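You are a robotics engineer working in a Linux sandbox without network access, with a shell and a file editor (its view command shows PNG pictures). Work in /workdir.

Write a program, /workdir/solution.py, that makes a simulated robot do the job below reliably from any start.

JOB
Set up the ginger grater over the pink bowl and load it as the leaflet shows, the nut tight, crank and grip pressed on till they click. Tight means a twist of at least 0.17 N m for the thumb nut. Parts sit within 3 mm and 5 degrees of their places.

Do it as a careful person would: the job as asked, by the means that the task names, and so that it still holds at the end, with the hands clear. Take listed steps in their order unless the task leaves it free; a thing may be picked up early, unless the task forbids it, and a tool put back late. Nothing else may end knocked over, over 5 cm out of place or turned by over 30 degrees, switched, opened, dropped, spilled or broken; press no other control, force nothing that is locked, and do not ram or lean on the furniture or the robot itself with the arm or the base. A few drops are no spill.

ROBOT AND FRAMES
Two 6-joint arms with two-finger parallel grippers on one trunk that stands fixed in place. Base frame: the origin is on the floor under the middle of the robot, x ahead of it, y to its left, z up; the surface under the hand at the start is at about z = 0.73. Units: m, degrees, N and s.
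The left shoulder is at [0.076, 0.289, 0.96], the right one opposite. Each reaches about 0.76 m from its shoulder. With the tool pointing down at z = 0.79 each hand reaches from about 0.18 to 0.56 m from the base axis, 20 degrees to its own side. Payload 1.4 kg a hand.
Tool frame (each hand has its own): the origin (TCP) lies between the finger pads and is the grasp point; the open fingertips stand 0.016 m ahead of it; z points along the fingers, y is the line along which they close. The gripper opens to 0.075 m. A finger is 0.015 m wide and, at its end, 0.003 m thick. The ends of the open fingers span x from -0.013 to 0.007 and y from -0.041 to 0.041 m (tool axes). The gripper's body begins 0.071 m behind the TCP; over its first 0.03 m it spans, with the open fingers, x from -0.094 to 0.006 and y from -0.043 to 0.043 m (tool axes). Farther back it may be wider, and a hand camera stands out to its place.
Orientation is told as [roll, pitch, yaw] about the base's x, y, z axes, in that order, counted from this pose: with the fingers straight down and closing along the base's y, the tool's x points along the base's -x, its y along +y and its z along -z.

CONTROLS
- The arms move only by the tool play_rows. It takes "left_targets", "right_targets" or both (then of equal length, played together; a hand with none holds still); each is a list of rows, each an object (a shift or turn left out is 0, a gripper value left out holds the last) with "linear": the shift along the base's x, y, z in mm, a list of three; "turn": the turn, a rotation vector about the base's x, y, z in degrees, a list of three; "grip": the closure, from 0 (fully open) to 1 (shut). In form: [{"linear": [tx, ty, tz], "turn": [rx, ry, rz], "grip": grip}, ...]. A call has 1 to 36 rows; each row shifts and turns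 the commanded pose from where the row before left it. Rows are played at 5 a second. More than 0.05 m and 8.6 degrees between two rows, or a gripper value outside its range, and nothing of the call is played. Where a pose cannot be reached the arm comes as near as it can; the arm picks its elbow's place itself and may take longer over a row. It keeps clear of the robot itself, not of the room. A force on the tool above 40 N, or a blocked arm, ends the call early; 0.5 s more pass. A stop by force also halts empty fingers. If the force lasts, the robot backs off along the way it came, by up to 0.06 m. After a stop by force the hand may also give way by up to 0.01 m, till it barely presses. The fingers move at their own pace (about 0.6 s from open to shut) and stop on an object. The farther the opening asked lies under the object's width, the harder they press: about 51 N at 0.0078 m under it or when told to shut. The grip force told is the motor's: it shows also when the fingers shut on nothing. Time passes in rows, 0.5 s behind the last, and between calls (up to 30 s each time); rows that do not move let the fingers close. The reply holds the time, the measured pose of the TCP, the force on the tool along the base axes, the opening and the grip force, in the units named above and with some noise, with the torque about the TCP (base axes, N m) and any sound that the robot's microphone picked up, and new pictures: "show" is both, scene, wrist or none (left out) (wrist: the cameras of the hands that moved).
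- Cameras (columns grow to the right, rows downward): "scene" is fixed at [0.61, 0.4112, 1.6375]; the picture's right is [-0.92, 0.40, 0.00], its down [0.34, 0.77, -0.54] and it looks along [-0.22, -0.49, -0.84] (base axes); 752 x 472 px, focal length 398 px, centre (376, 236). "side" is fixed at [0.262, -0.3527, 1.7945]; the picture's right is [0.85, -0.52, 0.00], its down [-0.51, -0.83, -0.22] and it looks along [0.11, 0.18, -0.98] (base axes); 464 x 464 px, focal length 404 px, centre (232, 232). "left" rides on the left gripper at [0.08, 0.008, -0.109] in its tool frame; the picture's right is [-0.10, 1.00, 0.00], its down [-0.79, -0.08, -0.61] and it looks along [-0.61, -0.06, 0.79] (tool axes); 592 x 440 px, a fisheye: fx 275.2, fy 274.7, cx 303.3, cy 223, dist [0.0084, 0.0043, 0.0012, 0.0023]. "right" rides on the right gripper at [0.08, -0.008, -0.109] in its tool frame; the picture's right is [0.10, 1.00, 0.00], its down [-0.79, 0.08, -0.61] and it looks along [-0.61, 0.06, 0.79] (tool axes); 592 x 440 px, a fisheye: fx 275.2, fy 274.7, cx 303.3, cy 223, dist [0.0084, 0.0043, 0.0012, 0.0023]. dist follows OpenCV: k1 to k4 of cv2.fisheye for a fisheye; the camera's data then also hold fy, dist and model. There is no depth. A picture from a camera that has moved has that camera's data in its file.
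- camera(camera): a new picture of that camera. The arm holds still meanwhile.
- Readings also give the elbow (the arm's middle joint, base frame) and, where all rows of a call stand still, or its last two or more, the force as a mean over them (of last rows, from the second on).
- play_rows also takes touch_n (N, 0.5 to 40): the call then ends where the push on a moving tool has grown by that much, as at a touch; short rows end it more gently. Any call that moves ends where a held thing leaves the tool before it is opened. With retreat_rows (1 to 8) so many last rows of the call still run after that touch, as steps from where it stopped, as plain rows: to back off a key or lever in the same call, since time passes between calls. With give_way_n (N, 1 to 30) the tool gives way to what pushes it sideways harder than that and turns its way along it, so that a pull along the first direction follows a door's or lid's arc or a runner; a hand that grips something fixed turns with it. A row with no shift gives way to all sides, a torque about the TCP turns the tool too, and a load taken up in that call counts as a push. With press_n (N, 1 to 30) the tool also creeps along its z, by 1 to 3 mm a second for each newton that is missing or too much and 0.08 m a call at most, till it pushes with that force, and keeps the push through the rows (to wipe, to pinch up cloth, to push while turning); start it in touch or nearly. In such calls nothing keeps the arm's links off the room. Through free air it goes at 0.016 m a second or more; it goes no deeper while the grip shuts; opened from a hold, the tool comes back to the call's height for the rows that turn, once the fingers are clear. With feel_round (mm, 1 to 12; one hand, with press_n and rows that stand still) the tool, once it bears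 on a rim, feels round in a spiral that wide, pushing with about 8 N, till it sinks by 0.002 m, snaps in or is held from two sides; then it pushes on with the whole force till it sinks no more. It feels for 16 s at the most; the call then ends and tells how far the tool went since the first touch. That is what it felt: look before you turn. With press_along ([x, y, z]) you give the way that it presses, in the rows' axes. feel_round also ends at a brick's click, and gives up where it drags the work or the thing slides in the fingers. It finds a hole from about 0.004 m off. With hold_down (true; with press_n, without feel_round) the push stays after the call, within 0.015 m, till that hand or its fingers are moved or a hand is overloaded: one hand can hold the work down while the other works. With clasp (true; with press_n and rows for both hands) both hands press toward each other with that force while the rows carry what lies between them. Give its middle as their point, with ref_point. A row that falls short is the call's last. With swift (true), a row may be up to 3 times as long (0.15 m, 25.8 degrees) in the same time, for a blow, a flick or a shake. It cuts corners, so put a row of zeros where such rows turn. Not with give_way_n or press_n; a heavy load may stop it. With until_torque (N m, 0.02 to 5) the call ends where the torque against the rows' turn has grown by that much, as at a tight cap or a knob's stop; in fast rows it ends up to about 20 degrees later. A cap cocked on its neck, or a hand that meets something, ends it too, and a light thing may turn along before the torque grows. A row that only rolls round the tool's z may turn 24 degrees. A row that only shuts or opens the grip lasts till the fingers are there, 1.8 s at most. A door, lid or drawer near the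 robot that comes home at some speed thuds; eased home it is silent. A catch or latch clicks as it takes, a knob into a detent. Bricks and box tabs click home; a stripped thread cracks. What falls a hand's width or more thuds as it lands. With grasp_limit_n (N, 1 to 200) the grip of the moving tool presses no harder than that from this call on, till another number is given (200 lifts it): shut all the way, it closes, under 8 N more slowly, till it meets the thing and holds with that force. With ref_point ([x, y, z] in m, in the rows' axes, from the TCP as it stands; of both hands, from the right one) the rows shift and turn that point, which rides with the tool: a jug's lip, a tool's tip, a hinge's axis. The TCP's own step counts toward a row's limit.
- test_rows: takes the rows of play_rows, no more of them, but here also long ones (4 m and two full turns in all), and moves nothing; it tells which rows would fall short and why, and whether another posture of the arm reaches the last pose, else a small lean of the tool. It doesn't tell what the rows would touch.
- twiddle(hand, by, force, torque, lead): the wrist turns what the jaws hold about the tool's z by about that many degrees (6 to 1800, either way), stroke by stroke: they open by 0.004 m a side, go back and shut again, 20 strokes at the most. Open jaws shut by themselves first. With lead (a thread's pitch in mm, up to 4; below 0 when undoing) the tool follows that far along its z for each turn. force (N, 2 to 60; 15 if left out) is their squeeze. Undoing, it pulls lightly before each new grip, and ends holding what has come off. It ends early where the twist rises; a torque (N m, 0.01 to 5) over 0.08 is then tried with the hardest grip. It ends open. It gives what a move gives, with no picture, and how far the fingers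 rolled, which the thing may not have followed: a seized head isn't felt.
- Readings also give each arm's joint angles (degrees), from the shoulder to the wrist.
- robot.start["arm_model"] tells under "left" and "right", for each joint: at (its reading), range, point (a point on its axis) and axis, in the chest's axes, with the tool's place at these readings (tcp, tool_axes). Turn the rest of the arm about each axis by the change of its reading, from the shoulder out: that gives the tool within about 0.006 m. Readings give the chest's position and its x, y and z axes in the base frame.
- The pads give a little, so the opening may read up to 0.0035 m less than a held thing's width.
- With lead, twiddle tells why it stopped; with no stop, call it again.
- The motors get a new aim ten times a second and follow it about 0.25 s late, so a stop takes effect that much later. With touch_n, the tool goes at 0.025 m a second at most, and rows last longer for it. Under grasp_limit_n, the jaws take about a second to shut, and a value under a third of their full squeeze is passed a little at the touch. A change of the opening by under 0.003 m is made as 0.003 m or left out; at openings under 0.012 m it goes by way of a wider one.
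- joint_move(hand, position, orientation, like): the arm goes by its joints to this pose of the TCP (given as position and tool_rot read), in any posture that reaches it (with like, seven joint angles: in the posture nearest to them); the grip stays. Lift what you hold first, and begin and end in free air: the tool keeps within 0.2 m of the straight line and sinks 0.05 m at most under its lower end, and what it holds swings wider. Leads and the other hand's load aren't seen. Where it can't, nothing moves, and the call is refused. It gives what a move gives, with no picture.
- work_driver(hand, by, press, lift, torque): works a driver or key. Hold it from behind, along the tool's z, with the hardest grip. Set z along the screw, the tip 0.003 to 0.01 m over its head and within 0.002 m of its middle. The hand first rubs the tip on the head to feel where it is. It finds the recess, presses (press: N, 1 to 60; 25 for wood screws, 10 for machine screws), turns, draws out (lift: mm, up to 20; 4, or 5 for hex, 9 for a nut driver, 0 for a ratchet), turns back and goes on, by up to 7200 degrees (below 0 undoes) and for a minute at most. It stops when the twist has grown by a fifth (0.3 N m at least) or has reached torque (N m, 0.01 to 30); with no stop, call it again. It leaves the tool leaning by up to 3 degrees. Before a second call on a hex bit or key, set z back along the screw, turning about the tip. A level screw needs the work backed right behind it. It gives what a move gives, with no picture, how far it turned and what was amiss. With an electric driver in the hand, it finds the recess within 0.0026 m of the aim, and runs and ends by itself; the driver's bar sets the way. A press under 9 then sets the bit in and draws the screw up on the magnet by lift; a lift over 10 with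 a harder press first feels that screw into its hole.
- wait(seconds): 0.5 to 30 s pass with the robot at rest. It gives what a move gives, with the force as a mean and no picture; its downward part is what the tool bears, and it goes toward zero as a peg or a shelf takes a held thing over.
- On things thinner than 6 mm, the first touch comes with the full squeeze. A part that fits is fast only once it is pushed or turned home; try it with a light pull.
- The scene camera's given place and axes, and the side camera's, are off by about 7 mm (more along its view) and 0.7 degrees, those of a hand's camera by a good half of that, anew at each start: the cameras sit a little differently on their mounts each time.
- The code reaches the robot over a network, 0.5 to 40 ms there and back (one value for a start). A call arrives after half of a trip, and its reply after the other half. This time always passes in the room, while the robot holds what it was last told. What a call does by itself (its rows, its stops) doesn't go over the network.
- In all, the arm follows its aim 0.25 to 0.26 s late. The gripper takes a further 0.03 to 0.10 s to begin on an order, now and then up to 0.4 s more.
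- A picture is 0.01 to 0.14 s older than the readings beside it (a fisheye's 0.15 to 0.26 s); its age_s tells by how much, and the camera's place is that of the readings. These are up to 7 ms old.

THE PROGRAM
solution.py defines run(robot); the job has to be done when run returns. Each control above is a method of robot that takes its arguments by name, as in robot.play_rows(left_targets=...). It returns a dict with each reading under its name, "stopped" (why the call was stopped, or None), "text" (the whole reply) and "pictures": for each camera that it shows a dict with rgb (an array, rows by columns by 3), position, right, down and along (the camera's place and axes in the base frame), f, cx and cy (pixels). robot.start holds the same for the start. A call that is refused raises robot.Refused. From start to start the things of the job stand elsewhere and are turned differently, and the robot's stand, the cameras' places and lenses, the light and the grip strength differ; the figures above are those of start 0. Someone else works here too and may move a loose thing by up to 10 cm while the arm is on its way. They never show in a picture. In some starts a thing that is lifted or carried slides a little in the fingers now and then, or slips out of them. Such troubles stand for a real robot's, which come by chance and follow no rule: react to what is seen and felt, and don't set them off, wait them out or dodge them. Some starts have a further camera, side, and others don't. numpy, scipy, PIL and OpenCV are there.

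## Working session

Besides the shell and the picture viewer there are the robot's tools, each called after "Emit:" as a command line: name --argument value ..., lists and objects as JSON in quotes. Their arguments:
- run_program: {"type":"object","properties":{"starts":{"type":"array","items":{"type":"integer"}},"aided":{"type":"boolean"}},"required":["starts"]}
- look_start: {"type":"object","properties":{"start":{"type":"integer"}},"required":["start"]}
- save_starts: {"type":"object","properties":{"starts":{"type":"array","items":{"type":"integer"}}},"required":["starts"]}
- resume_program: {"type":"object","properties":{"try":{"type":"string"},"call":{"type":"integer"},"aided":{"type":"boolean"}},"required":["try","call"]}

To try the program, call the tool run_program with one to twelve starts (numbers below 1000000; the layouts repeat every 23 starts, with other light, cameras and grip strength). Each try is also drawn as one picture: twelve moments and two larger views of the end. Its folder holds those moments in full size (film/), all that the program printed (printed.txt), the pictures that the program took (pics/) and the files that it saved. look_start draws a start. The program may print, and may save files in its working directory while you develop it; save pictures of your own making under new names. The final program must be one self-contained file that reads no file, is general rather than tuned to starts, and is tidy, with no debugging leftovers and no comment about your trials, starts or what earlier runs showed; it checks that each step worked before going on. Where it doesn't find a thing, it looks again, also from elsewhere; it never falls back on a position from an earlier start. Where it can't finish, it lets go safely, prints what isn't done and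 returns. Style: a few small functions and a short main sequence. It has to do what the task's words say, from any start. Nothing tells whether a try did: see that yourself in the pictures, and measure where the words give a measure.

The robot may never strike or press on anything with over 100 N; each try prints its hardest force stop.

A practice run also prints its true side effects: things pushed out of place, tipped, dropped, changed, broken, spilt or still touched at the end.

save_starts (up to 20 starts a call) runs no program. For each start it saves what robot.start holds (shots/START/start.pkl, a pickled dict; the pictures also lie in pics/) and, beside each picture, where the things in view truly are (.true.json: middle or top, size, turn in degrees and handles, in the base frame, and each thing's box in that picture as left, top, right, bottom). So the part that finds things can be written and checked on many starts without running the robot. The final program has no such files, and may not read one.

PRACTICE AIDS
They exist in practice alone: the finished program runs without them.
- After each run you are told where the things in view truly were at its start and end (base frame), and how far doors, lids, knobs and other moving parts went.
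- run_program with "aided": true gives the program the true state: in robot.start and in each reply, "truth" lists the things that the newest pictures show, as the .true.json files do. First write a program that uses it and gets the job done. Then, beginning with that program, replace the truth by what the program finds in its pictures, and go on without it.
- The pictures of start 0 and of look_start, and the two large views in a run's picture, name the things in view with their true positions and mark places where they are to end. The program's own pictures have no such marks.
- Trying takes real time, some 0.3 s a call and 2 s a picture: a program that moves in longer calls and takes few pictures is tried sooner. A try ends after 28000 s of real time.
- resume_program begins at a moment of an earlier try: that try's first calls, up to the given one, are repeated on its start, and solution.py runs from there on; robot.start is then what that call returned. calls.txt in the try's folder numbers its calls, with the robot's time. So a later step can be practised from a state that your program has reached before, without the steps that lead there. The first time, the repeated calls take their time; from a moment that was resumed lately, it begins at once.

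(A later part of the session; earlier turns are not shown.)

View /workdir/v/a.png

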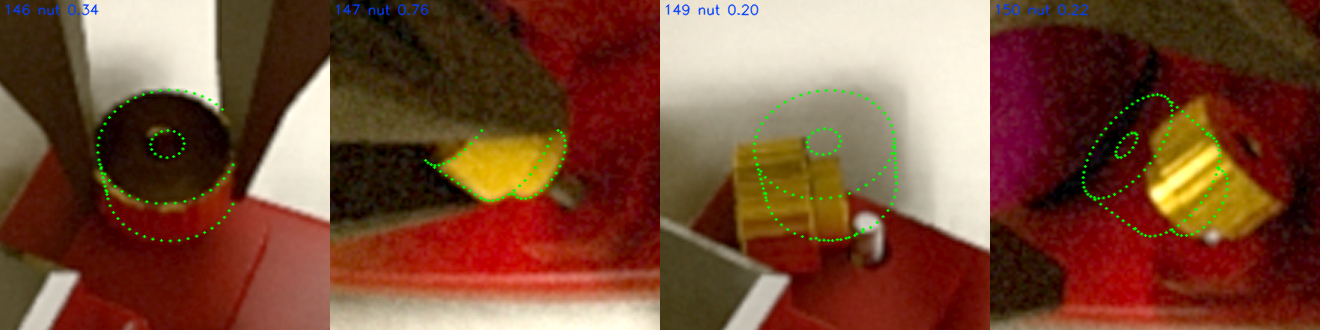

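```bash
cd /workdir/dev && cat > /tmp/e.py <<'E'
import sys; sys.path.insert(0,'/workdir/dev')
from sub import *
sub('20','tint=ANY, tinted=(-99, 999)):\n        self.solids, self.cuts, self.tint, self.tinted = solids, cuts, tint, tinted','tint=ANY, tinted=(-99, 999), matt=True):\n        self.solids, self.cuts, self.tint, self.tinted, self.matt = solids, cuts, tint, tinted, matt')
sub('20','(self.tint != GLASS)','self.matt')
sub('20','It has a tint between two heights."""','\n    It has a tint between two heights, which holds from near by only if it is matt."""')
sub('20','of them. \n','of them.\n')
sub('30','(19, 2.9)])], tint=TAN)','(19, 2.9)])], tint=TAN, matt=False)'); sub('30','tint=GLASS)','tint=GLASS, matt=False)')
redef('60','drive','''
def play(paths, **options):
    """Takes the aim of one arm, or of both, along a path of joint angles."""
    world = next(iter(paths)).world
    rows = {arm: rows_for(arm, np.array([arm.aim, *path])) for arm, path in paths.items()}
    for first in range(0, max(map(len, rows.values())), 36):
        note(world, world.robot.play_rows(**{arm.side + "_targets": rows[arm][first:first + 36] for arm in rows}, **options))
        for arm, path in paths.items():
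            arm.aim = arm.read if f"{arm.side} hand out of reach" in world.reply["text"] else path[-1]


def drive(aims, pace=1.0, still=0):
    """Moves the aim of one arm, or of both, straight to new joint angles."""
    rough = [row for arm, aim in aims.items() for row in rows_for(arm, np.linspace(arm.aim, aim, 9))]
    count = int(8 * max(max(norm(row["linear"]) / 32, norm(row["turn"]) / 6.4) for row in rough) / pace) + 1
    shares = np.minimum(np.arange(1, count + still + 1) / count, 1)
    shares -= 0.04 * np.sin(2 * np.pi * shares) + 0.015 * np.sin(4 * np.pi * shares)
    play({arm: arm.aim + np.outer(shares, aim - arm.aim) for arm, aim in aims.items()})
''')
open('/workdir/src/77_nut.py','w').write('''# ---------------------------------------------------------------- the thumb nut

UPRIGHT = NUT.grasps[:, 2, 2] < -0.999


def free_arc(arm, nut, pose):
    """The longest clockwise run of turns, from a pose of the nut, that the hand can make round it."""
    angles = np.arange(0, -720, -5)
    joints = arm.joints_for(pose @ turn("z", angles) @ NUT.grasps[UPRIGHT][0])
    free = (slack(joints) > 3) & (gap_to(obstacles(arm.world, nut), *hand_balls(arm.links(joints)[-1], 36)) > 4)
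    runs = [[angle for angle, _ in run] for good, run in itertools.groupby(zip(angles, free), lambda pair: pair[1]) if good]
    return max(runs, key=len, default=[0])


def twist(arm, axis, angle, push, stride=8):
    """Turns the tool clockwise round the z of a pose, and pushes down meanwhile."""
    angles = np.linspace(0, -angle, 2 + int(abs(angle) / stride))
    goals = arm.joints_for(axis @ turn("z", angles) @ inv(axis) @ arm.pose)
    play({arm: [*goals, goals[-1]] + arm.strain(goals[[*range(len(goals)), -1]], (0, 0, -push))})


''')
E
python3 /tmp/e.py; cat > m2.py <<'E'
@harness
def run(robot):
    w=begin(robot); th,seat=w.nut,Seat(w.base,shift(60,-52.1,21.7),9.3); a=th.parent
    arc=free_arc(a,th,seat.pose); log('arc',arc[0],arc[-1],'R',len(free_arc(a.other,th,seat.pose))*5); seat.place=seat.place@turn('z',arc[0]); span=arc[0]-arc[-1]
    travel(a,a.joints_for(over(th,seat,22))); frame_mouth(a,th,seat); glide(a,over(th,seat,16)); watch(th,seat,w.arms)
    for h in (14,12.5,12,11,10): nudge(a,over(th,seat,h))
    miss_of(th,seat); watch(th,seat,w.arms); nudge(a,over(th,seat,9)); miss_of(th,seat)
    for i in range(3):
        twist(a,seat.pose,span/3,4); miss_of(th,seat); log(a.aim-a.read)
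    snap(w,'turned')
    drive({a:a.read}); slide(a,seat.pose[:3,2],5,3); miss_of(th,seat); watch(th,seat,w.arms)
E
python3 build.py m2 '026*' nutover
```

```text
resume /workdir/runs/026_start14 call 135
```

Emit:
resume_program --try "026_start14" --call 135 --aided true

```text
start 14: the program ran to its end; ended at 232 s after 29 calls; force stops 0; side effects: rotary nut is still touched; picture: runs/027_start14/film.png
truly, at the start (base frame, m): grater base middle [0.378, 0.079, 0.745], turned -89.0 degrees; catch bowl middle [0.455, 0.298, 0.76], turned 96.0 degrees; grater column middle [0.229, 0.131, 0.765], turned 26.0 degrees; drum housing middle [0.314, -0.349, 0.778], turned -145.0 degrees; grating drum middle [0.242, 0.312, 0.764], turned 93.0 degrees; feed hopper middle [0.411, -0.251, 0.758], turned 25.0 degrees; ginger chunk middle [0.385, 0.429, 0.748], turned 81.0 degrees; ginger chunk middle [0.425, 0.52, 0.748], turned -131.0 degrees; pusher middle [0.416, -0.51, 0.764], turned -77.0 degrees; thumb nut middle [0.31, -0.095, 0.739], turned -9.0 degrees; grater crank middle [0.502, -0.07, 0.74], turned 125.0 degrees; crank grip middle [0.209, -0.234, 0.742], turned 64.0 degrees; drum cradle middle [0.242, 0.321, 0.742], turned -87.0 degrees; leaflet middle [0.693, 0.051, 0.863], turned -89.0 degrees
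truly, at the end (base frame, m): grater base middle [0.378, 0.079, 0.745], turned -89.0 degrees; catch bowl middle [0.383, 0.122, 0.776], turned 61.0 degrees; grater column middle [0.369, 0.018, 0.779], turned -89.0 degrees; drum housing middle [0.314, -0.349, 0.778], turned -145.0 degrees; grating drum middle [0.242, 0.312, 0.764], turned 93.0 degrees; feed hopper middle [0.411, -0.251, 0.758], turned 25.0 degrees; ginger chunk middle [0.385, 0.429, 0.748], turned 81.0 degrees; ginger chunk middle [0.425, 0.52, 0.748], turned -131.0 degrees; pusher middle [0.416, -0.51, 0.764], turned -77.0 degrees; thumb nut middle [0.325, 0.032, 0.776], turned -176.0 degrees; grater crank middle [0.502, -0.07, 0.74], turned 125.0 degrees; crank grip middle [0.209, -0.234, 0.742], turned 64.0 degrees; drum cradle middle [0.242, 0.321, 0.742], turned -87.0 degrees; leaflet middle [0.693, 0.051, 0.863], turned -89.0 degrees
```

```bash
cd /workdir && C=200 ./L 027 | grep -v "base"
```

```text
 137 arc -45 -80 R 30
 140 > frame_mouth left nut _
 142 see r nut 0.71 33 d [0.9 -1.6 1.3 -2.6 0.3 -0.] sd 5.52 err [-1.3 5.4 2.]
 144 see l nut 0.81 41 d [1.1 -0. -0.3 0.4 0.2 0.] sd 1.29 err [-0.8 4.3 2.8]
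 145 see r nut 0.76 35 d [0.7 -0.4 -0.1 -0.4 0.3 -0.] sd 0.84 err [-1.1 4.3 3.]
 147 !! play_rows None left hand out of reach, approached as far as the arm can: row 1 (row 1: joint 6 at its end (1 is at the shoulder); short by 0.004 m and 2.0 degrees)
 150 !! play_rows None left hand out of reach, approached as far as the arm can: row 1 (row 1: joint 6 at its end (1 is at the shoulder); short by 0.003 m and 1.0 degrees)
 150 miss [-2.5 0.7 13.5 0.3 -0.3 -1.1]
 151 see l nut 0.84 42 d [0.3 -0. 0.1 0.2 -0.2 0.] sd 0.57 err [-0.8 3.6 3.]
 152 see r nut 0.76 32 d [0.1 -0. 0.1 -0.4 0.1 -0.] sd 0.67 err [-0.9 3.6 3.1]
 153 !! play_rows None left hand out of reach, approached as far as the arm can: row 1 (row 1: joint 6 at its end (1 is at the shoulder); short by 0.004 m and 1.0 degrees)
 153 miss [-2.4 1.5 12.7 0.5 -0.6 -1.2]
 154 miss [-2.6 0.4 10.8 0.1 -0.7 -12.6]
 154 [-0.1 0.8 0.4 0.1 0.9 0.1]
 155 miss [-3.9 -4.1 11.1 -1.2 -0.8 -23.9]
 155 [-0.2 1. 0.5 -1.3 0.7 0.2]
 156 miss [-6.1 -13.5 8.2 -3.3 -1.3 -35.3]
 156 [-0.2 0.6 0. -1.7 0.6 0.1]
 156 SNAP turned cpu 3.46 t 227.30
 162 slid 8.65 of 5 F 1.72
 162 miss [-5.7 -12.5 17.4 -3. -1.7 -35.1]
 163 see l nut 0.84 42 d [0.3 0.1 0.4 -0. 0.1 -0.] sd 0.48 err [-1.9 3.4 1.9]
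 164 see r nut 0.85 30 d [-0.1 -0.3 0.4 -0.2 -0.2 -0.] sd 0.72 err [-1.9 3.5 2.2]
 164 END cpu 4.35
```

```bash
cd /workdir/dev && cat > t_dbg.py <<'E'
exec(open("/workdir/dev/t_plan.py").read().split("if __name__")[0])
import zlib,base64
def state(run,tag,n=None):
    d=glob.glob(f'../runs/{run}')[0]; R_=pickle.load(open(d+'/rec.pkl','rb')); w=world(int(d.split('start')[1])%23)
    globals()['photograph']=lambda a:a.lens
    restore(w,base64.b64encode(zlib.compress(R_[1][tag][1])))
    for m in R_[2] if n else []:
        if m[0]<=n: a=getattr(w,m[1]); a.aim,a.read=m[4],m[5]; a.correct(0)
    return w,R_
E
cat > /tmp/a.py <<'E'
import sys; sys.path.insert(0,'.'); exec(open('t_dbg.py').read())
w,_=state('027*','turned'); np.set_printoptions(precision=0)
P=w.base.pose@shift(60,-52.1,21.7); ang=np.arange(0,-360,-15); T=P@turn('z',ang)@NUT.grasps[UPRIGHT][0]
print(ang); print(np.degrees(np.arctan2(-T[:,1,0],-T[:,0,0])))
for a in w.arms: print(a.joints_for(T)[:,5])
for n,o in (('trunk',(TRUNK,EYE)),('col',(w.column.shape,w.column.pose)),('bowl',(w.bowl.shape,w.bowl.pose))): print(n,gap_to([o],*hand_balls(T,36)))
print(clearance(w.left,w.left.read[None]),clearance(w.right,w.right.read[None]),w.left.read,w.left.error)
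print([(j['at'],j['range']) for j in w.robot.start['arm_model']['left']['joints']] if 'joints' in w.robot.start['arm_model']['left'] else w.robot.start['arm_model']['left'].keys())
E
python3 /tmp/a.py; python3 -c "
import cv2,glob,numpy as np
f=sorted(glob.glob('/workdir/runs/027*/film/*')); print(cv2.imread(f[0]).shape); cv2.imwrite('/workdir/v/a.png',cv2.imread(f[-3]))"
```

```text
[   0  -15  -30  -45  -60  -75  -90 -105 -120 -135 -150 -165 -180 -195 -210 -225 -240 -255 -270 -285 -300 -315 -330 -345]
[ -88. -103. -118. -133. -148. -163. -178.  167.  152.  137.  122.  107.   92.   77.   62.   47.   32.   17.    2.  -13.  -28.  -43.  -58.  -73.]
[  35.   49.   63.   78.   92.  108.  124.  140.  157.  174. -170. -153. -136. -120. -105.  -89.  -75.  -60.  -46.  -33.  -19.   -6.    8.   21.]
[ 131.  147.  164. -179. -163. -146. -130. -114.  -99.  -84.  -69.  -55.  -41.  -27.  -14.   -0.   14.   27.   41.   55.   70.   84.   99.  115.]
trunk [40. 40. 40. 40. 40. 40. 40. 40. 40. 40. 40. 40. 40. 40. 40. 40. 40. 40. 40. 40. 40. 40. 40. 40.]
col [ 1.  1.  2.  4.  6.  6.  6.  6.  6.  4.  2.  1.  1.  1. -1. -7. -7. -2.  1. -2. -7. -7. -1.  1.]
bowl [28. 34. 40. 34. 28. 25. 21. 18. 17. 10.  6.  1.  2.  6.  8.  5.  1.  3.  8. 10. 17. 18. 21. 25.]
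[-3.] [24.] [-40.  40.  99.  44.   1. -83.] [ 1.  1. -0.  2. -1.  3.]
dict_keys(['at', 'range', 'point', 'axis', 'slides', 'tcp', 'tool_axes'])
(400, 640, 3)
```

View /workdir/v/a.png

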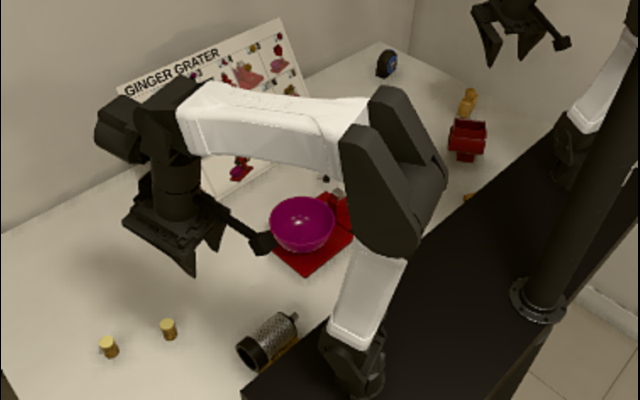

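```bash
cd /workdir/dev && cat > /tmp/e.py <<'E'
import sys; sys.path.insert(0,'/workdir/dev')
from sub import *
sub('77','def free_arc(arm, nut, pose):','def free_arc(arm, nut, pose, grasp):')
sub('77','angles) @ NUT.grasps[UPRIGHT][0])','angles) @ grasp)')
sub('77','(slack(joints) > 3)','(slack(joints) > 6)'); sub('77','36)) > 4)','31)) > 2)')
sub('m2.py',"arc=free_arc(a,th,seat.pose); log('arc',arc[0],arc[-1],'R',len(free_arc(a.other,th,seat.pose))*5)","arc=free_arc(a,th,seat.pose,inv(th.place)); log('arc',arc[0],arc[-1])")
sub('m2.py',"nudge(a,over(th,seat,9)); miss_of(th,seat)","nudge(a,over(th,seat,9)); miss_of(th,seat); rest(a.other)")
E
python3 /tmp/e.py; python3 build.py m2 '026*' nutover
```

```text
resume /workdir/runs/026_start14 call 135
```

Emit:
resume_program --try "026_start14" --call 135 --aided true

```text
start 14: the program ran to its end; ended at 225 s after 26 calls; force stops 0; side effects: rotary nut is still touched; picture: runs/028_start14/film.png
truly, at the start (base frame, m): grater base middle [0.378, 0.079, 0.745], turned -89.0 degrees; catch bowl middle [0.455, 0.298, 0.76], turned 96.0 degrees; grater column middle [0.229, 0.131, 0.765], turned 26.0 degrees; drum housing middle [0.314, -0.349, 0.778], turned -145.0 degrees; grating drum middle [0.242, 0.312, 0.764], turned 93.0 degrees; feed hopper middle [0.411, -0.251, 0.758], turned 25.0 degrees; ginger chunk middle [0.385, 0.429, 0.748], turned 81.0 degrees; ginger chunk middle [0.425, 0.52, 0.748], turned -131.0 degrees; pusher middle [0.416, -0.51, 0.764], turned -77.0 degrees; thumb nut middle [0.31, -0.095, 0.739], turned -9.0 degrees; grater crank middle [0.502, -0.07, 0.74], turned 125.0 degrees; crank grip middle [0.209, -0.234, 0.742], turned 64.0 degrees;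 drum cradle middle [0.242, 0.321, 0.742], turned -87.0 degrees; leaflet middle [0.693, 0.051, 0.863], turned -89.0 degrees
truly, at the end (base frame, m): grater base middle [0.378, 0.079, 0.745], turned -89.0 degrees; catch bowl middle [0.379, 0.118, 0.775], turned 62.0 degrees; grater column middle [0.368, 0.018, 0.779], turned -89.0 degrees; drum housing middle [0.314, -0.349, 0.778], turned -145.0 degrees; grating drum middle [0.242, 0.312, 0.764], turned 93.0 degrees; feed hopper middle [0.411, -0.251, 0.758], turned 25.0 degrees; ginger chunk middle [0.385, 0.429, 0.748], turned 81.0 degrees; ginger chunk middle [0.425, 0.52, 0.748], turned -131.0 degrees; pusher middle [0.416, -0.51, 0.764], turned -77.0 degrees; thumb nut middle [0.328, 0.018, 0.766], turned -18.0 degrees; grater crank middle [0.502, -0.07, 0.74], turned 125.0 degrees; crank grip middle [0.209, -0.234, 0.742], turned 64.0 degrees; drum cradle middle [0.242, 0.321, 0.742], turned -87.0 degrees; leaflet middle [0.693, 0.051, 0.863], turned -89.0 degrees
```

```bash
cd /workdir && C=200 ./L 028 | grep -v "base"
```

```text
 137 arc -215 -285
 138 > frame_mouth left nut _
 140 see r nut 0.80 31 d [1.6 0.5 0. -2.7 1. -0.] sd 3.93 err [-1. 7.5 1.3]
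 142 see l nut 0.81 42 d [0.5 -1.1 0.4 0.4 0.1 0.] sd 1.40 err [-0.9 6.2 1.8]
 143 see r nut 0.86 35 d [0.3 -0.1 -0.1 -0.6 0.4 0.] sd 0.67 err [-0.7 6.3 1.9]
 148 miss [0.6 1. 10. 0. -0.1 -0.2]
 149 see l nut 0.81 42 d [0.2 -0. 0.1 0.2 0.2 -0.] sd 0.48 err [-1.5 5.3 2.3]
 150 see r nut 0.79 32 d [0.3 -0.2 0. -0.3 0.3 0.] sd 0.58 err [-1.3 5.3 2.3]
 151 miss [0.8 0. 9.9 0. -0. 0.]
 153 miss [-1.1 0.8 6.3 0.5 0.7 -23.]
 153 [-0.1 0.3 0.8 -0.2 -0.1 0.2]
 154 miss [-1.2 0.9 6.1 0.8 0.8 -45.9]
 154 [-0.1 0.7 1. -0.3 -0.7 0.4]
 155 miss [-0.8 0.5 5.9 1.1 0.4 -69.]
 155 [0.1 0.7 0.9 0.3 -1.1 0.3]
 155 SNAP turned cpu 2.70 t 221.50
 159 slid 0.62 of 5 F 5.35
 159 miss [0.3 -0.2 7.3 1.2 -0.2 -69.2]
 160 see l nut 0.92 46 d [0.1 -0.1 0.3 0.4 0.3 -0.] sd 0.42 err [-0.5 5.1 1.8]
 161 see r nut 0.00 0 d [-0. 0. 0. 0. 0. 0.] sd 1.68 err [-0.5 5.1 1.8]
 161 END cpu 3.37
```

```bash
cd /workdir/dev && cat > /tmp/e.py <<'E'
import sys; sys.path.insert(0,'/workdir/dev')
from sub import *
redef('77','twist','''
def twist(arm, axis, angle, push, stride=8):
    """Turns the tool clockwise round the z of a pose, and pushes down meanwhile. Tells the twist in N m that is left on it."""
    angles = np.linspace(0, -angle, 2 + int(abs(angle) / stride))
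    goals = arm.joints_for(axis @ turn("z", angles) @ inv(axis) @ arm.pose)
    play({arm: goals + arm.strain(goals, (0, 0, -push))})
    return (arm.read - arm.aim)[5] * STIFFNESS[5] / -1000
''')
E
python3 /tmp/e.py; cat > m2.py <<'E'
@harness
def run(robot):
    w=begin(robot); th,seat=w.nut,Seat(w.base,shift(60,-52.1,21.7),9.3); a=th.parent
    arc=free_arc(a,th,seat.pose,inv(th.place)); seat.place=seat.place@turn('z',arc[0]); span=arc[0]-arc[-1]; o=[]; h=6
    for i in range(45):
        drive({a:a.read}); _o['set_jaws'](a,32); twist(a,seat.pose,-span,0); settle(a,over(th,seat,h),1.2,2); m0=to_step(inv(seat.pose)@th.pose)
        _o['set_jaws'](a,0,15); q=twist(a,seat.pose,span,0); m=to_step(inv(seat.pose)@th.pose); h=max(h-.3,1)
        o.append(f'{q:.2f}')
        if i%6==0: robot.camera(camera=a.side); log(i,m0[:3],m[:3],a.width,[(t['centre'][2]*1000,t['yaw']) for t in _D.now if 'nut' in t['name']])
        if q>.17: break
    log(' '.join(o)); snap(w,'snug'); set_jaws(a,0)
    for i in range(14):
        drive({a:a.aim+(0,0,0,0,0,.8)}); robot.camera(camera=a.side) if i%4==0 else 0
        log((a.aim-a.read)[5]*STIFFNESS[5]/1000,a.read[5],w.reply['left_torque'][2],[(t['yaw']) for t in _D.now if 'nut' in t['name'] or 'base' in t['name']])
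E
sed -i 's/^def _trace(name,result=False):/_o={}\ndef _trace(name,result=False):/; s/^    if g is None: return$/    if g is None: return\n    _o[name]=g/' hooks.py; python3 build.py m2 '028*' turned
```

```text
resume /workdir/runs/028_start14 call 155
```

Emit:
resume_program --try "028_start14" --call 155 --aided true

```text
start 14: the program ran to its end; ended at 504 s after 170 calls; force stops 0; side effects: rotary column is still touched; picture: runs/029_start14/film.png
truly, at the start (base frame, m): grater base middle [0.378, 0.079, 0.745], turned -89.0 degrees; catch bowl middle [0.455, 0.298, 0.76], turned 96.0 degrees; grater column middle [0.229, 0.131, 0.765], turned 26.0 degrees; drum housing middle [0.314, -0.349, 0.778], turned -145.0 degrees; grating drum middle [0.242, 0.312, 0.764], turned 93.0 degrees; feed hopper middle [0.411, -0.251, 0.758], turned 25.0 degrees; ginger chunk middle [0.385, 0.429, 0.748], turned 81.0 degrees; ginger chunk middle [0.425, 0.52, 0.748], turned -131.0 degrees; pusher middle [0.416, -0.51, 0.764], turned -77.0 degrees; thumb nut middle [0.31, -0.095, 0.739], turned -9.0 degrees; grater crank middle [0.502, -0.07, 0.74], turned 125.0 degrees; crank grip middle [0.209, -0.234, 0.742], turned 64.0 degrees; drum cradle middle [0.242, 0.321, 0.742], turned -87.0 degrees; leaflet middle [0.693, 0.051, 0.863], turned -89.0 degrees
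truly, at the end (base frame, m): grater base middle [0.378, 0.079, 0.745], turned -89.0 degrees; catch bowl middle [0.379, 0.118, 0.775], turned 62.0 degrees; grater column middle [0.369, 0.019, 0.779], turned -88.0 degrees; drum housing middle [0.314, -0.349, 0.778], turned -145.0 degrees; grating drum middle [0.242, 0.312, 0.764], turned 93.0 degrees; feed hopper middle [0.411, -0.251, 0.758], turned 25.0 degrees; ginger chunk middle [0.385, 0.429, 0.748], turned 81.0 degrees; ginger chunk middle [0.425, 0.52, 0.748], turned -131.0 degrees; pusher middle [0.416, -0.51, 0.764], turned -77.0 degrees; thumb nut middle [0.328, 0.018, 0.76], turned 41.0 degrees; grater crank middle [0.502, -0.07, 0.74], turned 125.0 degrees; crank grip middle [0.209, -0.234, 0.742], turned 64.0 degrees; drum cradle middle [0.242, 0.321, 0.742], turned -87.0 degrees; leaflet middle [0.693, 0.051, 0.863], turned -89.0 degrees
CRASH Setback('a move was stopped: stopped in row 11 (left hand): the held thing left the tool; the commanded pose is now the measured one')
```

```bash
cd /workdir && C=300 ./L 029
```

```text
 165 0 [0.7 -0.7 6.3] [0.8 -1.3 6.] 24.20 ((766.00 -111.00))
 204 6 [-0.1 -0. 3.4] [0.6 -0.6 2.6] 24.00 ((764.00 45.00))
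 240 12 [-0.1 0.6 3.1] [0.8 -1.2 3.] 24.00 ((763.00 -136.00))
 276 18 [-0.9 0.4 1.1] [-0.1 -0. 0.3] 24.50 ((761.00 28.00))
 314 24 [0.2 0.9 0.9] [0.1 -0.1 0.7] 24.10 ((760.00 41.00))
 325 !! play_rows stopped in row 11 (left hand): the held thing left the tool; the commanded pose is now the measured one stopped in row 11 (left hand): the held thing left the tool; the commanded pose is now the measured one
 325 CRASH a move was stopped: stopped in row 11 (left hand): the held thing left the tool; the commanded pose is now the measured one
 325 END cpu 0.73
```

```bash
cd /workdir/dev && python3 - <<'E'
from sub import *
sub('m2.py',"(a,0,15)","(a,0,30)")
sub('m2.py',"        if i%6==0: robot.camera(camera=a.side); log(i,m0[:3]","        if i==20: snap(w,'near')\n        if i>20: robot.camera(camera=a.side); log(i,q,w.reply['left_torque'][2],w.reply['left_finger_force'],m0[:3]")
sub('m2.py',"if q>.17: break","if q>.17 or i>25: break")
sub('m2.py',"range(14)","range(8)")
E
python3 build.py m2 '028*' turned
```

```text
resume /workdir/runs/028_start14 call 155
```

Emit:
resume_program --try "028_start14" --call 155 --aided true

```text
start 14: the program ran to its end; ended at 472 s after 161 calls; force stops 0; side effects: rotary nut is still touched; picture: runs/030_start14/film.png
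truly, at the start (base frame, m): grater base middle [0.378, 0.079, 0.745], turned -89.0 degrees; catch bowl middle [0.455, 0.298, 0.76], turned 96.0 degrees; grater column middle [0.229, 0.131, 0.765], turned 26.0 degrees; drum housing middle [0.314, -0.349, 0.778], turned -145.0 degrees; grating drum middle [0.242, 0.312, 0.764], turned 93.0 degrees; feed hopper middle [0.411, -0.251, 0.758], turned 25.0 degrees; ginger chunk middle [0.385, 0.429, 0.748], turned 81.0 degrees; ginger chunk middle [0.425, 0.52, 0.748], turned -131.0 degrees; pusher middle [0.416, -0.51, 0.764], turned -77.0 degrees; thumb nut middle [0.31, -0.095, 0.739], turned -9.0 degrees; grater crank middle [0.502, -0.07, 0.74], turned 125.0 degrees; crank grip middle [0.209, -0.234, 0.742], turned 64.0 degrees; drum cradle middle [0.242, 0.321, 0.742], turned -87.0 degrees; leaflet middle [0.693, 0.051, 0.863], turned -89.0 degrees
truly, at the end (base frame, m): grater base middle [0.378, 0.079, 0.745], turned -89.0 degrees; catch bowl middle [0.379, 0.118, 0.775], turned 62.0 degrees; grater column middle [0.368, 0.018, 0.779], turned -89.0 degrees; drum housing middle [0.314, -0.349, 0.778], turned -145.0 degrees; grating drum middle [0.242, 0.312, 0.764], turned 93.0 degrees; feed hopper middle [0.411, -0.251, 0.758], turned 25.0 degrees; ginger chunk middle [0.385, 0.429, 0.748], turned 81.0 degrees; ginger chunk middle [0.425, 0.52, 0.748], turned -131.0 degrees; pusher middle [0.416, -0.51, 0.764], turned -77.0 degrees; thumb nut middle [0.328, 0.018, 0.76], turned 33.0 degrees; grater crank middle [0.502, -0.07, 0.74], turned 125.0 degrees; crank grip middle [0.209, -0.234, 0.742], turned 64.0 degrees; drum cradle middle [0.242, 0.321, 0.742], turned -87.0 degrees; leaflet middle [0.693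, 0.051, 0.863], turned -89.0 degrees
```

```bash
cd /workdir && C=300 ./L 030
```

```text
 290 SNAP near cpu 0.62 t 443.10
 298 21 0.04 0.05 26.00 [0.5 0.4 1.1] [-0.1 0.1 1.] 23.80 ((761.00 73.00))
 305 22 0.29 0.19 28.10 [0.7 -0.1 1.5] [0.5 -0.8 0.9] 24.10 ((760.00 33.00))
 305 0.12 0.05 0.07 0.09 0.11 0.05 0.10 0.04 0.07 0.09 0.13 0.06 0.07 0.04 0.05 0.08 0.04 0.11 0.05 0.02 -0.01 0.04 0.29
 305 SNAP snug cpu 0.69 t 464.40
 308 0.32 106.96 0.22 (-89.00 33.00)
 309 0.31 107.85 0.36 (-89.00 33.00)
 310 0.30 108.71 0.28 (-89.00 33.00)
 311 0.32 109.37 0.27 (-89.00 33.00)
 313 0.35 110.03 0.25 (-89.00 33.00)
 314 0.32 110.97 0.32 (-89.00 33.00)
 315 0.27 112.05 0.21 (-89.00 33.00)
 316 0.26 112.90 0.06 (-89.00 33.00)
 316 END cpu 0.75
```

```bash
cd /workdir/dev && cat > m2.py <<'E'
@harness
def run(robot):
    w=begin(robot); th,seat=w.nut,Seat(w.base,shift(60,-52.1,21.7),9.3); a=th.parent
    for rep in range(2):
      drive({a:a.read}); set_jaws(a,32); twist(a,seat.pose,-60,0); seat.place=seat.place@turn('z',yaw_of(inv(seat.pose)@th.pose)); settle(a,over(th,seat,0),.8,3); set_jaws(a,0); log(w.reply['left_finger_force']); T0=a.pose; o=[]
      for i in range(1,15):
        drive({a:a.joints_for(seat.pose@turn('z',-4*i)@inv(seat.pose)@T0)},.3)
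        o.append(f"{(a.aim-a.read)[5]*STIFFNESS[5]/1000:.2f}/{w.reply['left_torque'][2]}")
        if i%3==2: robot.camera(camera=a.side); o.append(str([t['yaw'] for t in _D.now if 'nut' in t['name']]))
      log(' '.join(o))
    let_go(a,w.base); confirm(th,seat); snap(w,'nut')
E
python3 build.py m2 '030*' snug
```

```text
resume /workdir/runs/030_start14 call 305
```

Emit:
resume_program --try "030_start14" --call 305 --aided true

```text
start 14: the program ran to its end; ended at 515 s after 57 calls; force stops 0; side effects: none; picture: runs/031_start14/film.png
truly, at the start (base frame, m): grater base middle [0.378, 0.079, 0.745], turned -89.0 degrees; catch bowl middle [0.455, 0.298, 0.76], turned 96.0 degrees; grater column middle [0.229, 0.131, 0.765], turned 26.0 degrees; drum housing middle [0.314, -0.349, 0.778], turned -145.0 degrees; grating drum middle [0.242, 0.312, 0.764], turned 93.0 degrees; feed hopper middle [0.411, -0.251, 0.758], turned 25.0 degrees; ginger chunk middle [0.385, 0.429, 0.748], turned 81.0 degrees; ginger chunk middle [0.425, 0.52, 0.748], turned -131.0 degrees; pusher middle [0.416, -0.51, 0.764], turned -77.0 degrees; thumb nut middle [0.31, -0.095, 0.739], turned -9.0 degrees; grater crank middle [0.502, -0.07, 0.74], turned 125.0 degrees; crank grip middle [0.209, -0.234, 0.742], turned 64.0 degrees; drum cradle middle [0.242, 0.321, 0.742], turned -87.0 degrees; leaflet middle [0.693, 0.051, 0.863], turned -89.0 degrees
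truly, at the end (base frame, m): grater base middle [0.378, 0.079, 0.745], turned -89.0 degrees; catch bowl middle [0.379, 0.118, 0.775], turned 62.0 degrees; grater column middle [0.368, 0.019, 0.779], turned -89.0 degrees; drum housing middle [0.314, -0.349, 0.778], turned -145.0 degrees; grating drum middle [0.242, 0.312, 0.764], turned 93.0 degrees; feed hopper middle [0.411, -0.251, 0.758], turned 25.0 degrees; ginger chunk middle [0.385, 0.429, 0.748], turned 81.0 degrees; ginger chunk middle [0.425, 0.52, 0.748], turned -131.0 degrees; pusher middle [0.416, -0.51, 0.764], turned -77.0 degrees; thumb nut middle [0.328, 0.018, 0.76], turned 20.0 degrees; grater crank middle [0.502, -0.07, 0.74], turned 125.0 degrees; crank grip middle [0.209, -0.234, 0.742], turned 64.0 degrees; drum cradle middle [0.242, 0.321, 0.742], turned -87.0 degrees; leaflet middle [0.693, 0.051, 0.863], turned -89.0 degrees
```

```bash
cd /workdir && C=300 ./L 031
```

```text
 314 58.30
 333 0.33/0.33 0.27/0.2 [33.0] 0.19/0.13 0.33/0.24 0.40/0.34 [31.0] 0.47/0.44 0.59/0.51 0.64/0.54 [23.0] 0.70/0.56 0.52/0.46 0.40/0.39 [21.0] 0.29/0.26 0.16/0.1 0.20/0.23 [21.0]
 338 59.20
 357 0.36/0.36 0.61/0.55 [21.0] 0.70/0.62 0.62/0.52 0.42/0.46 [20.0] 0.36/0.3 0.21/0.22 0.19/0.25 [20.0] 0.42/0.39 0.61/0.54 0.56/0.5 [20.0] 0.52/0.45 0.31/0.39 0.18/0.23 [20.0]
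 357 > let_go left base
 360 > confirm nut _
 361 grp l base 0.76 342 d [0.7 -0.5 -1.3 -0. -0.4 -0.] sd 30.31 err [-1.3 5.5 2.2]
 361 see l base 0.92 128 d [-0.6 0.3 1.6 -0.1 0.1 0.1] sd 1.93 err [-1.3 5.5 2.2]
 361 see l nut 0.85 40 d [0.6 -0.3 0.6 0.1 0.2 -0.] sd 0.73 err [-1.2 4.9 1.4]
 362 grp r base 0.87 43 d [4. 1.2 -4.1 -0.1 -0.4 -0.3] sd 9.15 err [-1.3 5.5 2.2]
 362 see r base 0.93 37 d [0.1 0.1 -0.2 -0.1 0. -0.1] sd 1.80 err [-1.3 5.5 2.2]
 362 see r nut 0.00 0 d [0. 0. -0. 0. 0. 0.] sd 1.71 err [-1.2 4.9 1.4]
 362 SNAP nut cpu 2.01 t 513.70
 362 END cpu 2.01
```

```bash
cd /workdir/dev && cat > /tmp/e.py <<'E'
import sys; sys.path.insert(0,'/workdir/dev')
from sub import *
sub('77','return (arm.read - arm.aim)[5] * STIFFNESS[5] / -1000','return (arm.aim - arm.read)[5] * STIFFNESS[5] / 1000')
open('/workdir/src/77_nut.py','a').write('''def start_nut(arm, nut, seat):
    """Sets the held nut on the stud and turns it till a light pull no longer lifts it."""
    arc = free_arc(arm, nut, seat.pose, inv(nut.place))
    seat.place = seat.place @ turn("z", arc[0])
    for _ in range(4):
        travel(arm, arm.joints_for(over(nut, seat, seat.depth + 16)))
        watch(nut, seat, [arm])
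        frame_mouth(arm, nut, seat)
        enter(arm, nut, seat, seat.depth - 4)
        rest(arm.other)
        twist(arm, seat.pose, arc[0] - arc[-1], 4)
        drive({arm: arm.read})
        if slide(arm, seat.pose[:3, 2], 7, 2) < 4:
            return nut.hang_on(seat.host)
        glide(arm, shift(z=10) @ arm.pose)
    raise Setback("the nut does not catch its thread")


def regrip_nut(arm, seat, angle, squeeze):
    drive({arm: arm.read})
    set_jaws(arm, 32)
    tool = seat.pose @ shift(z=1.5) @ turn("z", angle) @ NUT.grasps[UPRIGHT][0]
    twist(arm, seat.pose, wrap(yaw_of(arm.pose) - yaw_of(tool) + 90) - 90, 0)
    settle(arm, tool, 1.2, 3)
    set_jaws(arm, 0, squeeze)
    if arm.width < 20:
        raise Setback("the fingers missed the nut")


def tighten(arm, nut, seat):
    """Runs the nut down with a grip that slips before the thread suffers, and then measures the twist."""
    arc = free_arc(arm, nut, seat.pose, NUT.grasps[UPRIGHT][0])
    for stroke in range(2600 // max(arc[0] - arc[-1] - 8, 25)):
        regrip_nut(arm, seat, arc[0], 35)
        if stroke % 8 == 7:
            look(arm, seat.host)
        if twist(arm, seat.pose, arc[0] - arc[-1] - 7 * (stroke % 3), 0) > 0.17:
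            regrip_nut(arm, seat, arc[0] - 8, 200)
            if any(twist(arm, seat.pose, 5, 0) > 0.38 for _ in range(12)):
                return
    raise Setback("the nut does not get tight")


''')
sub('75','''    def __init__(self, host, place, depth, push=6):
        self.host, self.place, self.depth, self.push = host, place, depth, push
''','''    def __init__(self, host, place, depth, push=5, clear=20):
        self.host, self.place, self.depth, self.push, self.clear = host, place, depth, push, depth + clear
''')
sub('75','(seat.depth + 15))[0]','seat.clear)[0]'); sub('75','[seat.depth + 20]','[seat.clear]')
open('/workdir/src/80_job.py','w').write('''# ---------------------------------------------------------------- the job

def seats(w):
    return {w.bowl: Seat(w.base, shift(-39, 0, 15.7), 3, push=2),
            w.column: Seat(w.base, shift(60, -11, 15.2), 15.8),
            w.nut: Seat(w.base, shift(60, -52.1, 22.4), 9.3),
            w.housing: Seat(w.column, shift(-5.5, 11, 52), 18),
            w.drum: Seat(w.housing, shift(-2.8, 0, 52.3) @ turn("y", -90), 70, clear=38),
            w.crank: Seat(w.drum, shift(z=-44.6) @ turn("x", 180), 13.9),
            w.grip: Seat(w.crank, shift(55, 0, 13.7), 16.3),
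            w.hopper: Seat(w.housing, shift(-1.5, 0, 83.6), 13.4),
            w.ginger: Seat(w.hopper, shift(13.5, 0, -5.8), 61.8),
            w.second_ginger: Seat(w.hopper, shift(-13.5, 0, -5.8), 61.8),
            w.pusher: Seat(w.hopper, shift(z=30.2), 25.8, push=2)}


''')
E
python3 /tmp/e.py; cat > m2.py <<'E'
@harness
def run(robot):
    w=begin(robot); S=seats(w)
    for th in (w.housing,w.drum):
        seat=S[th]
        if th.parent is not w: continue
        a=fetch(th,seat,w.arms); insert(a,th,seat)
        if th is w.housing: let_go(a,seat.host); confirm(th,seat)
        snap(w,th.name)
    point_camera(w.right,at(w.drum.pose,(0,0,-50)),[w.drum,w.housing],[(0,0,1),(1,0,0)],130); watch(th,seat,w.arms); miss_of(th,seat); snap(w,'seen')
E
python3 build.py m2 '031*' nut
```

```text
resume /workdir/runs/031_start14 call 362
```

Emit:
resume_program --try "031_start14" --call 362 --aided true

```text
start 14: the program ran to its end; ended at 681 s after 150 calls; force stops 0; side effects: rotary drum is still touched; picture: runs/032_start14/film.png
truly, at the start (base frame, m): grater base middle [0.378, 0.079, 0.745], turned -89.0 degrees; catch bowl middle [0.455, 0.298, 0.76], turned 96.0 degrees; grater column middle [0.229, 0.131, 0.765], turned 26.0 degrees; drum housing middle [0.314, -0.349, 0.778], turned -145.0 degrees; grating drum middle [0.242, 0.312, 0.764], turned 93.0 degrees; feed hopper middle [0.411, -0.251, 0.758], turned 25.0 degrees; ginger chunk middle [0.385, 0.429, 0.748], turned 81.0 degrees; ginger chunk middle [0.425, 0.52, 0.748], turned -131.0 degrees; pusher middle [0.416, -0.51, 0.764], turned -77.0 degrees; thumb nut middle [0.31, -0.095, 0.739], turned -9.0 degrees; grater crank middle [0.502, -0.07, 0.74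], turned 125.0 degrees; crank grip middle [0.209, -0.234, 0.742], turned 64.0 degrees; drum cradle middle [0.242, 0.321, 0.742], turned -87.0 degrees; leaflet middle [0.693, 0.051, 0.863], turned -89.0 degrees
truly, at the end (base frame, m): grater base middle [0.378, 0.079, 0.745], turned -89.0 degrees; catch bowl middle [0.379, 0.118, 0.775], turned 62.0 degrees; grater column middle [0.368, 0.019, 0.779], turned -89.0 degrees; drum housing middle [0.379, 0.021, 0.846], turned -89.0 degrees; grating drum middle [0.378, 0.066, 0.852], turned -34.0 degrees; feed hopper middle [0.411, -0.251, 0.758], turned 25.0 degrees; ginger chunk middle [0.385, 0.429, 0.748], turned 81.0 degrees; ginger chunk middle [0.425, 0.52, 0.748], turned -131.0 degrees; pusher middle [0.416, -0.51, 0.764], turned -77.0 degrees; thumb nut middle [0.328, 0.018, 0.76], turned 20.0 degrees; grater crank middle [0.502, -0.07, 0.74], turned 125.0 degrees; crank grip middle [0.209, -0.234, 0.742], turned 64.0 degrees; leaflet middle [0.693, 0.051, 0.863], turned -89.0 degrees; drum cradle middle [0.242, 0.321, 0.742], turned -87.0 degrees
CRASH Setback('the drum sticks')
```

```bash
cd /workdir && C=200 ./S 032 | head -50
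```

```text
 364 > fetch housing _ (left right)
 364 > inspect housing
 368 > pick right housing [1.4 -0. 60.2 179.3 -0. -15.7] 60.00
 389 > enter right housing _ 10
 399 miss [-0.5 0.4 19.6 0.2 0.1 -0.1]
 403 slid 11.03 of 9.60 F 0.43
 403 miss [-0.6 -1.1 8.6 -0. 0.1 0.2]
 404 miss [-1.2 -1.5 8. 0.1 0.1 0.6]
 411 slid 9.40 of 11.98 F 3.91
 411 miss [-0.6 -2.1 -1.4 0.1 0.1 0.5]
 411 > let_go right column
 416 SNAP housing cpu 17.99 t 584.70
 416 > fetch drum _ (left right)
 416 > inspect drum
 421 > pick left drum [8. -0. 49. -0. -90. -0.] 57
 440 > enter left drum _ 62
 441 !! play_rows None left hand out of reach, approached as far as the arm can: row 3 (row 3: the arm would meet the other arm; short by 0.007 m and 0.0 degrees)
 442 !! play_rows None left hand out of reach, approached as far as the arm can: row 1 (row 1: the arm would meet the other arm; short by 0.005 m and 0.0 degrees)
 445 !! play_rows None left hand out of reach, approached as far as the arm can: row 1 (row 1: the arm would meet the other arm; short by 0.006 m and 0.0 degrees)
 446 !! play_rows None left hand out of reach, approached as far as the arm can: row 1 (row 1: the arm would meet the other arm; short by 0.006 m and 0.0 degrees)
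 449 !! play_rows None left hand out of reach, approached as far as the arm can: row 1 (row 1: the arm would meet the other arm; short by 0.006 m and 0.0 degrees)
 450 !! play_rows None left hand out of reach, approached as far as the arm can: row 1 (row 1: the arm would meet the other arm; short by 0.007 m and 0.0 degrees)
 450 miss [-2.2 -1. 96.3 0.1 0.4 0.9]
 451 !! play_rows None left hand out of reach, approached as far as the arm can: row 1 (row 1: the arm would meet the other arm; short by 0.004 m and 0.0 degrees)
 452 !! play_rows None left hand out of reach, approached as far as the arm can: row 1 (row 1: the arm would meet the other arm; short by 0.003 m and 0.0 degrees)
 452 slid 0.00 of 34.28 F 0.00
 452 miss [-2.2 -1. 96.3 0.1 0.4 0.9]
 454 !! play_rows None left hand out of reach, approached as far as the arm can: row 1 (row 1: the arm would meet the other arm; short by 0.005 m and 0.0 degrees)
 455 !! play_rows None left hand out of reach, approached as far as the arm can: row 1 (row 1: the arm would meet the other arm; short by 0.006 m and 0.0 degrees)
 456 !! play_rows None left hand out of reach, approached as far as the arm can: row 1 (row 1: the arm would meet the other arm; short by 0.006 m and 0.0 degrees)
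 457 !! play_rows None left hand out of reach, approached as far as the arm can: row 1 (row 1: the arm would meet the other arm; short by 0.006 m and 0.0 degrees)
 458 !! play_rows None left hand out of reach, approached as far as the arm can: row 1 (row 1: the arm would meet the other arm; short by 0.007 m and 0.0 degrees)
 458 miss [-2.2 -1. 96.1 0.1 0.4 0.9]
 459 !! play_rows None left hand out of reach, approached as far as the arm can: row 1 (row 1: the arm would meet the other arm; short by 0.004 m and 0.0 degrees)
 460 !! play_rows None left hand out of reach, approached as far as the arm can: row 1 (row 1: the arm would meet the other arm; short by 0.004 m and 1.0 degrees)
 460 slid 0.00 of 34.09 F 0.00
 460 miss [-2.2 -1. 96.1 0.1 0.4 0.9]
 462 !! play_rows None left hand out of reach, approached as far as the arm can: row 1 (row 1: the arm would meet the other arm; short by 0.005 m and 0.0 degrees)
 465 !! play_rows None left hand out of reach, approached as far as the arm can: row 1 (row 1: the arm would meet the other arm; short by 0.006 m and 0.0 degrees)
 466 !! play_rows None left hand out of reach, approached as far as the arm can: row 1 (row 1: the arm would meet the other arm; short by 0.006 m and 0.0 degrees)
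 467 !! play_rows None left hand out of reach, approached as far as the arm can: row 1 (row 1: the arm would meet the other arm; short by 0.006 m and 0.0 degrees)
 468 !! play_rows None left hand out of reach, approached as far as the arm can: row 1 (row 1: the arm would meet the other arm; short by 0.006 m and 0.0 degrees)
 468 miss [-2.1 -1.2 95.9 -0. 0.4 0.9]
 469 !! play_rows None left hand out of reach, approached as far as the arm can: row 1 (row 1: the arm would meet the other arm; short by 0.004 m and 0.0 degrees)
 470 !! play_rows None left hand out of reach, approached as far as the arm can: row 1 (row 1: the arm would meet the other arm; short by 0.003 m and 0.0 degrees)
 470 slid 0.00 of 33.91 F 0.00
 470 miss [-2.1 -1.2 95.9 -0. 0.4 0.9]
 472 !! play_rows None left hand out of reach, approached as far as the arm can: row 1 (row 1: the arm would meet the other arm; short by 0.005 m and 0.0 degrees)
 473 !! play_rows None left hand out of reach, approached as far as the arm can: row 1 (row 1: the arm would meet the other arm; short by 0.006 m and 0.0 degrees)
 474 !! play_rows None left hand out of reach, approached as far as the arm can: row 1 (row 1: the arm would meet the other arm; short by 0.006 m and 0.0 degrees)
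```

```bash
cd /workdir/dev && python3 - <<'E'
from sub import *
sub('hooks.py',"and (x or r['stopped']): log(","and (x or r['stopped']) and (_D.n>_D.last+12 or 'reach' not in r['text']): _D.last=_D.n; log(")
sub('hooks.py',"class _D: ","class _D: last=-99; ")
sub('hooks.py',"' | '.join(x))","' | '.join(x).replace('hand out of reach, approached as far as the arm can','').replace('(1 is at the shoulder)',''))")
E
cat > m3.py <<'E'
import re
@harness
def run(robot):
    w=World(robot); ch=np.random.default_rng(1); out=[]
    for a in w.arms: rest(a)
    def pose(a):
        while True:
            T=shift(ch.uniform(300,480),ch.uniform(-40,40),ch.uniform(800,940))@turn('z',ch.uniform(0,360))@turn('y',180-ch.uniform(0,60))@turn('z',ch.uniform(0,360))
            if slack(a.joints_for(shift(y=np.linspace(0,300 if a is w.left else 0,7))@T)).min()>4: return T
    for i in range(260):
        A,B=pose(w.left),pose(w.right); L,R=w.left,w.right
        pl=[*np.linspace(L.aim,L.joints_for(shift(y=300)@A),6),*L.joints_for(shift(y=np.arange(290,-1,-10))@A)]
        pr=[*np.linspace(R.aim,R.joints_for(B),6)]+[R.joints_for(B)]*30
        t=robot.test_rows(left_targets=rows_for(L,np.array(pl)),right_targets=rows_for(R,np.array(pr)))['text']
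        out.append((A,B,t))
        if i<2: print(t[:400])
    _pk.dump(out,open('aa.pkl','wb'))
E
python3 build.py m3
```

```text
(no output)
```

Emit:
resume_program --try "026_start14" --call 2

```text
start 14: the program ran to its end; ended at 15 s after 261 calls; force stops 0; side effects: none; picture: runs/033_start14/film.png
truly, at the start (base frame, m): grater base middle [0.378, 0.079, 0.745], turned -89.0 degrees; catch bowl middle [0.455, 0.298, 0.76], turned 96.0 degrees; grater column middle [0.229, 0.131, 0.765], turned 26.0 degrees; drum housing middle [0.314, -0.349, 0.778], turned -145.0 degrees; grating drum middle [0.242, 0.312, 0.764], turned 93.0 degrees; feed hopper middle [0.411, -0.251, 0.758], turned 25.0 degrees; ginger chunk middle [0.385, 0.429, 0.748], turned 81.0 degrees; ginger chunk middle [0.425, 0.52, 0.748], turned -131.0 degrees; pusher middle [0.416, -0.51, 0.764], turned -77.0 degrees; thumb nut middle [0.31, -0.095, 0.739], turned -9.0 degrees; grater crank middle [0.502, -0.07, 0.74], turned 125.0 degrees; crank grip middle [0.209, -0.234, 0.742], turned 64.0 degrees; drum cradle middle [0.242, 0.321, 0.742], turned -87.0 degrees; leaflet middle [0.693, 0.051, 0.863], turned -89.0 degrees
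truly, at the end (base frame, m): grater base middle [0.378, 0.079, 0.745], turned -89.0 degrees; catch bowl middle [0.455, 0.298, 0.76], turned 96.0 degrees; grater column middle [0.229, 0.131, 0.765], turned 26.0 degrees; drum housing middle [0.314, -0.349, 0.778], turned -145.0 degrees; grating drum middle [0.242, 0.312, 0.764], turned 93.0 degrees; feed hopper middle [0.411, -0.251, 0.758], turned 25.0 degrees; ginger chunk middle [0.385, 0.429, 0.748], turned 81.0 degrees; ginger chunk middle [0.425, 0.52, 0.748], turned -131.0 degrees; pusher middle [0.416, -0.51, 0.764], turned -77.0 degrees; thumb nut middle [0.31, -0.095, 0.739], turned -9.0 degrees; grater crank middle [0.502, -0.07, 0.74], turned 125.0 degrees; crank grip middle [0.209, -0.234, 0.742], turned 64.0 degrees; drum cradle middle [0.242, 0.321, 0.742], turned -87.0 degrees
left hand would fall short: row 33, 34, 35 (row 33: the arm would meet the other arm; short by 0.01 m and 0.0 degrees; another posture of the arm reaches the last pose)
every row is in reach
```

```bash
cd /workdir/dev && cat > t_aa.py <<'E'
exec(open('t_dbg.py').read()); import re,collections
w=world(14); D=collections.defaultdict(list); free=[]
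names=['up','elb','f1','f2','f3','wr']+['fin']*56+['palm']*12+['c1','c2','cam','m6','m5']
def gap(A,B):
    a,ra=arm_balls(w.left,w.left.joints_for(A),75); b,rb=arm_balls(w.right,w.right.joints_for(B),75); G=cdist(a,b)-ra[:,None]-rb
    i,j=np.unravel_index(G.argmin(),G.shape); return G.min(),tuple(sorted((names[i],names[j])))
for A,B,t in pickle.load(open(glob.glob('../runs/033*/aa.pkl')[0],'rb')):
    m=re.search(r'left hand would fall short[^(]*\(row (\d+): the arm would meet the other arm; short by ([\d.]+)',t)
    if m and int(m[1])>7:
        g,k=gap(shift(y=290-10*(int(m[1])-7)+min(float(m[2])*1000,10))@A,B); D[k].append(int(g))
    elif 'every' in t: free.append(int(min(gap(shift(y=y)@A,B)[0] for y in range(0,300,20))))
for k,v in sorted(D.items()): print('-'.join(k),len(v),min(v),int(np.median(v)),max(v),end=' | ')
print(sorted(free))
E
python3 t_aa.py
```

```text
c1-cam 2 -17 -17 -17 | c1-fin 1 -9 -9 -9 | cam-cam 2 -5 0 5 | cam-fin 13 -24 17 55 | cam-m5 14 -20 31 59 | cam-m6 7 -28 -26 -1 | cam-palm 17 -30 -7 22 | cam-wr 5 -2 17 56 | elb-wr 1 10 10 10 | f2-wr 1 10 10 10 | f3-wr 1 55 55 55 | fin-fin 16 -6 4 33 | fin-m5 2 18 28 38 | fin-m6 1 0 0 0 | fin-palm 49 -22 2 56 | m5-m5 2 51 58 65 | m5-palm 20 -4 42 64 | m6-palm 1 8 8 8 | palm-palm 37 -28 12 56 | palm-wr 2 31 37 43 | wr-wr 3 6 30 53 | [-34, -32, -32, -30, -27, -27, -21, -21, -19, -19, -19, -18, -18, -17, -16, -16, -14, -14, -13, -13, -13, -12, -10, -9, -9, -8, -8, -8, -7, -5, -4, -4, -4, -3, -2, -2, -2, 0, 0, 0, 4, 5, 6, 6, 7, 7, 8, 9, 9, 12, 13, 15, 24, 27, 27, 30, 32, 32, 39, 41, 43, 55, 55]
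```

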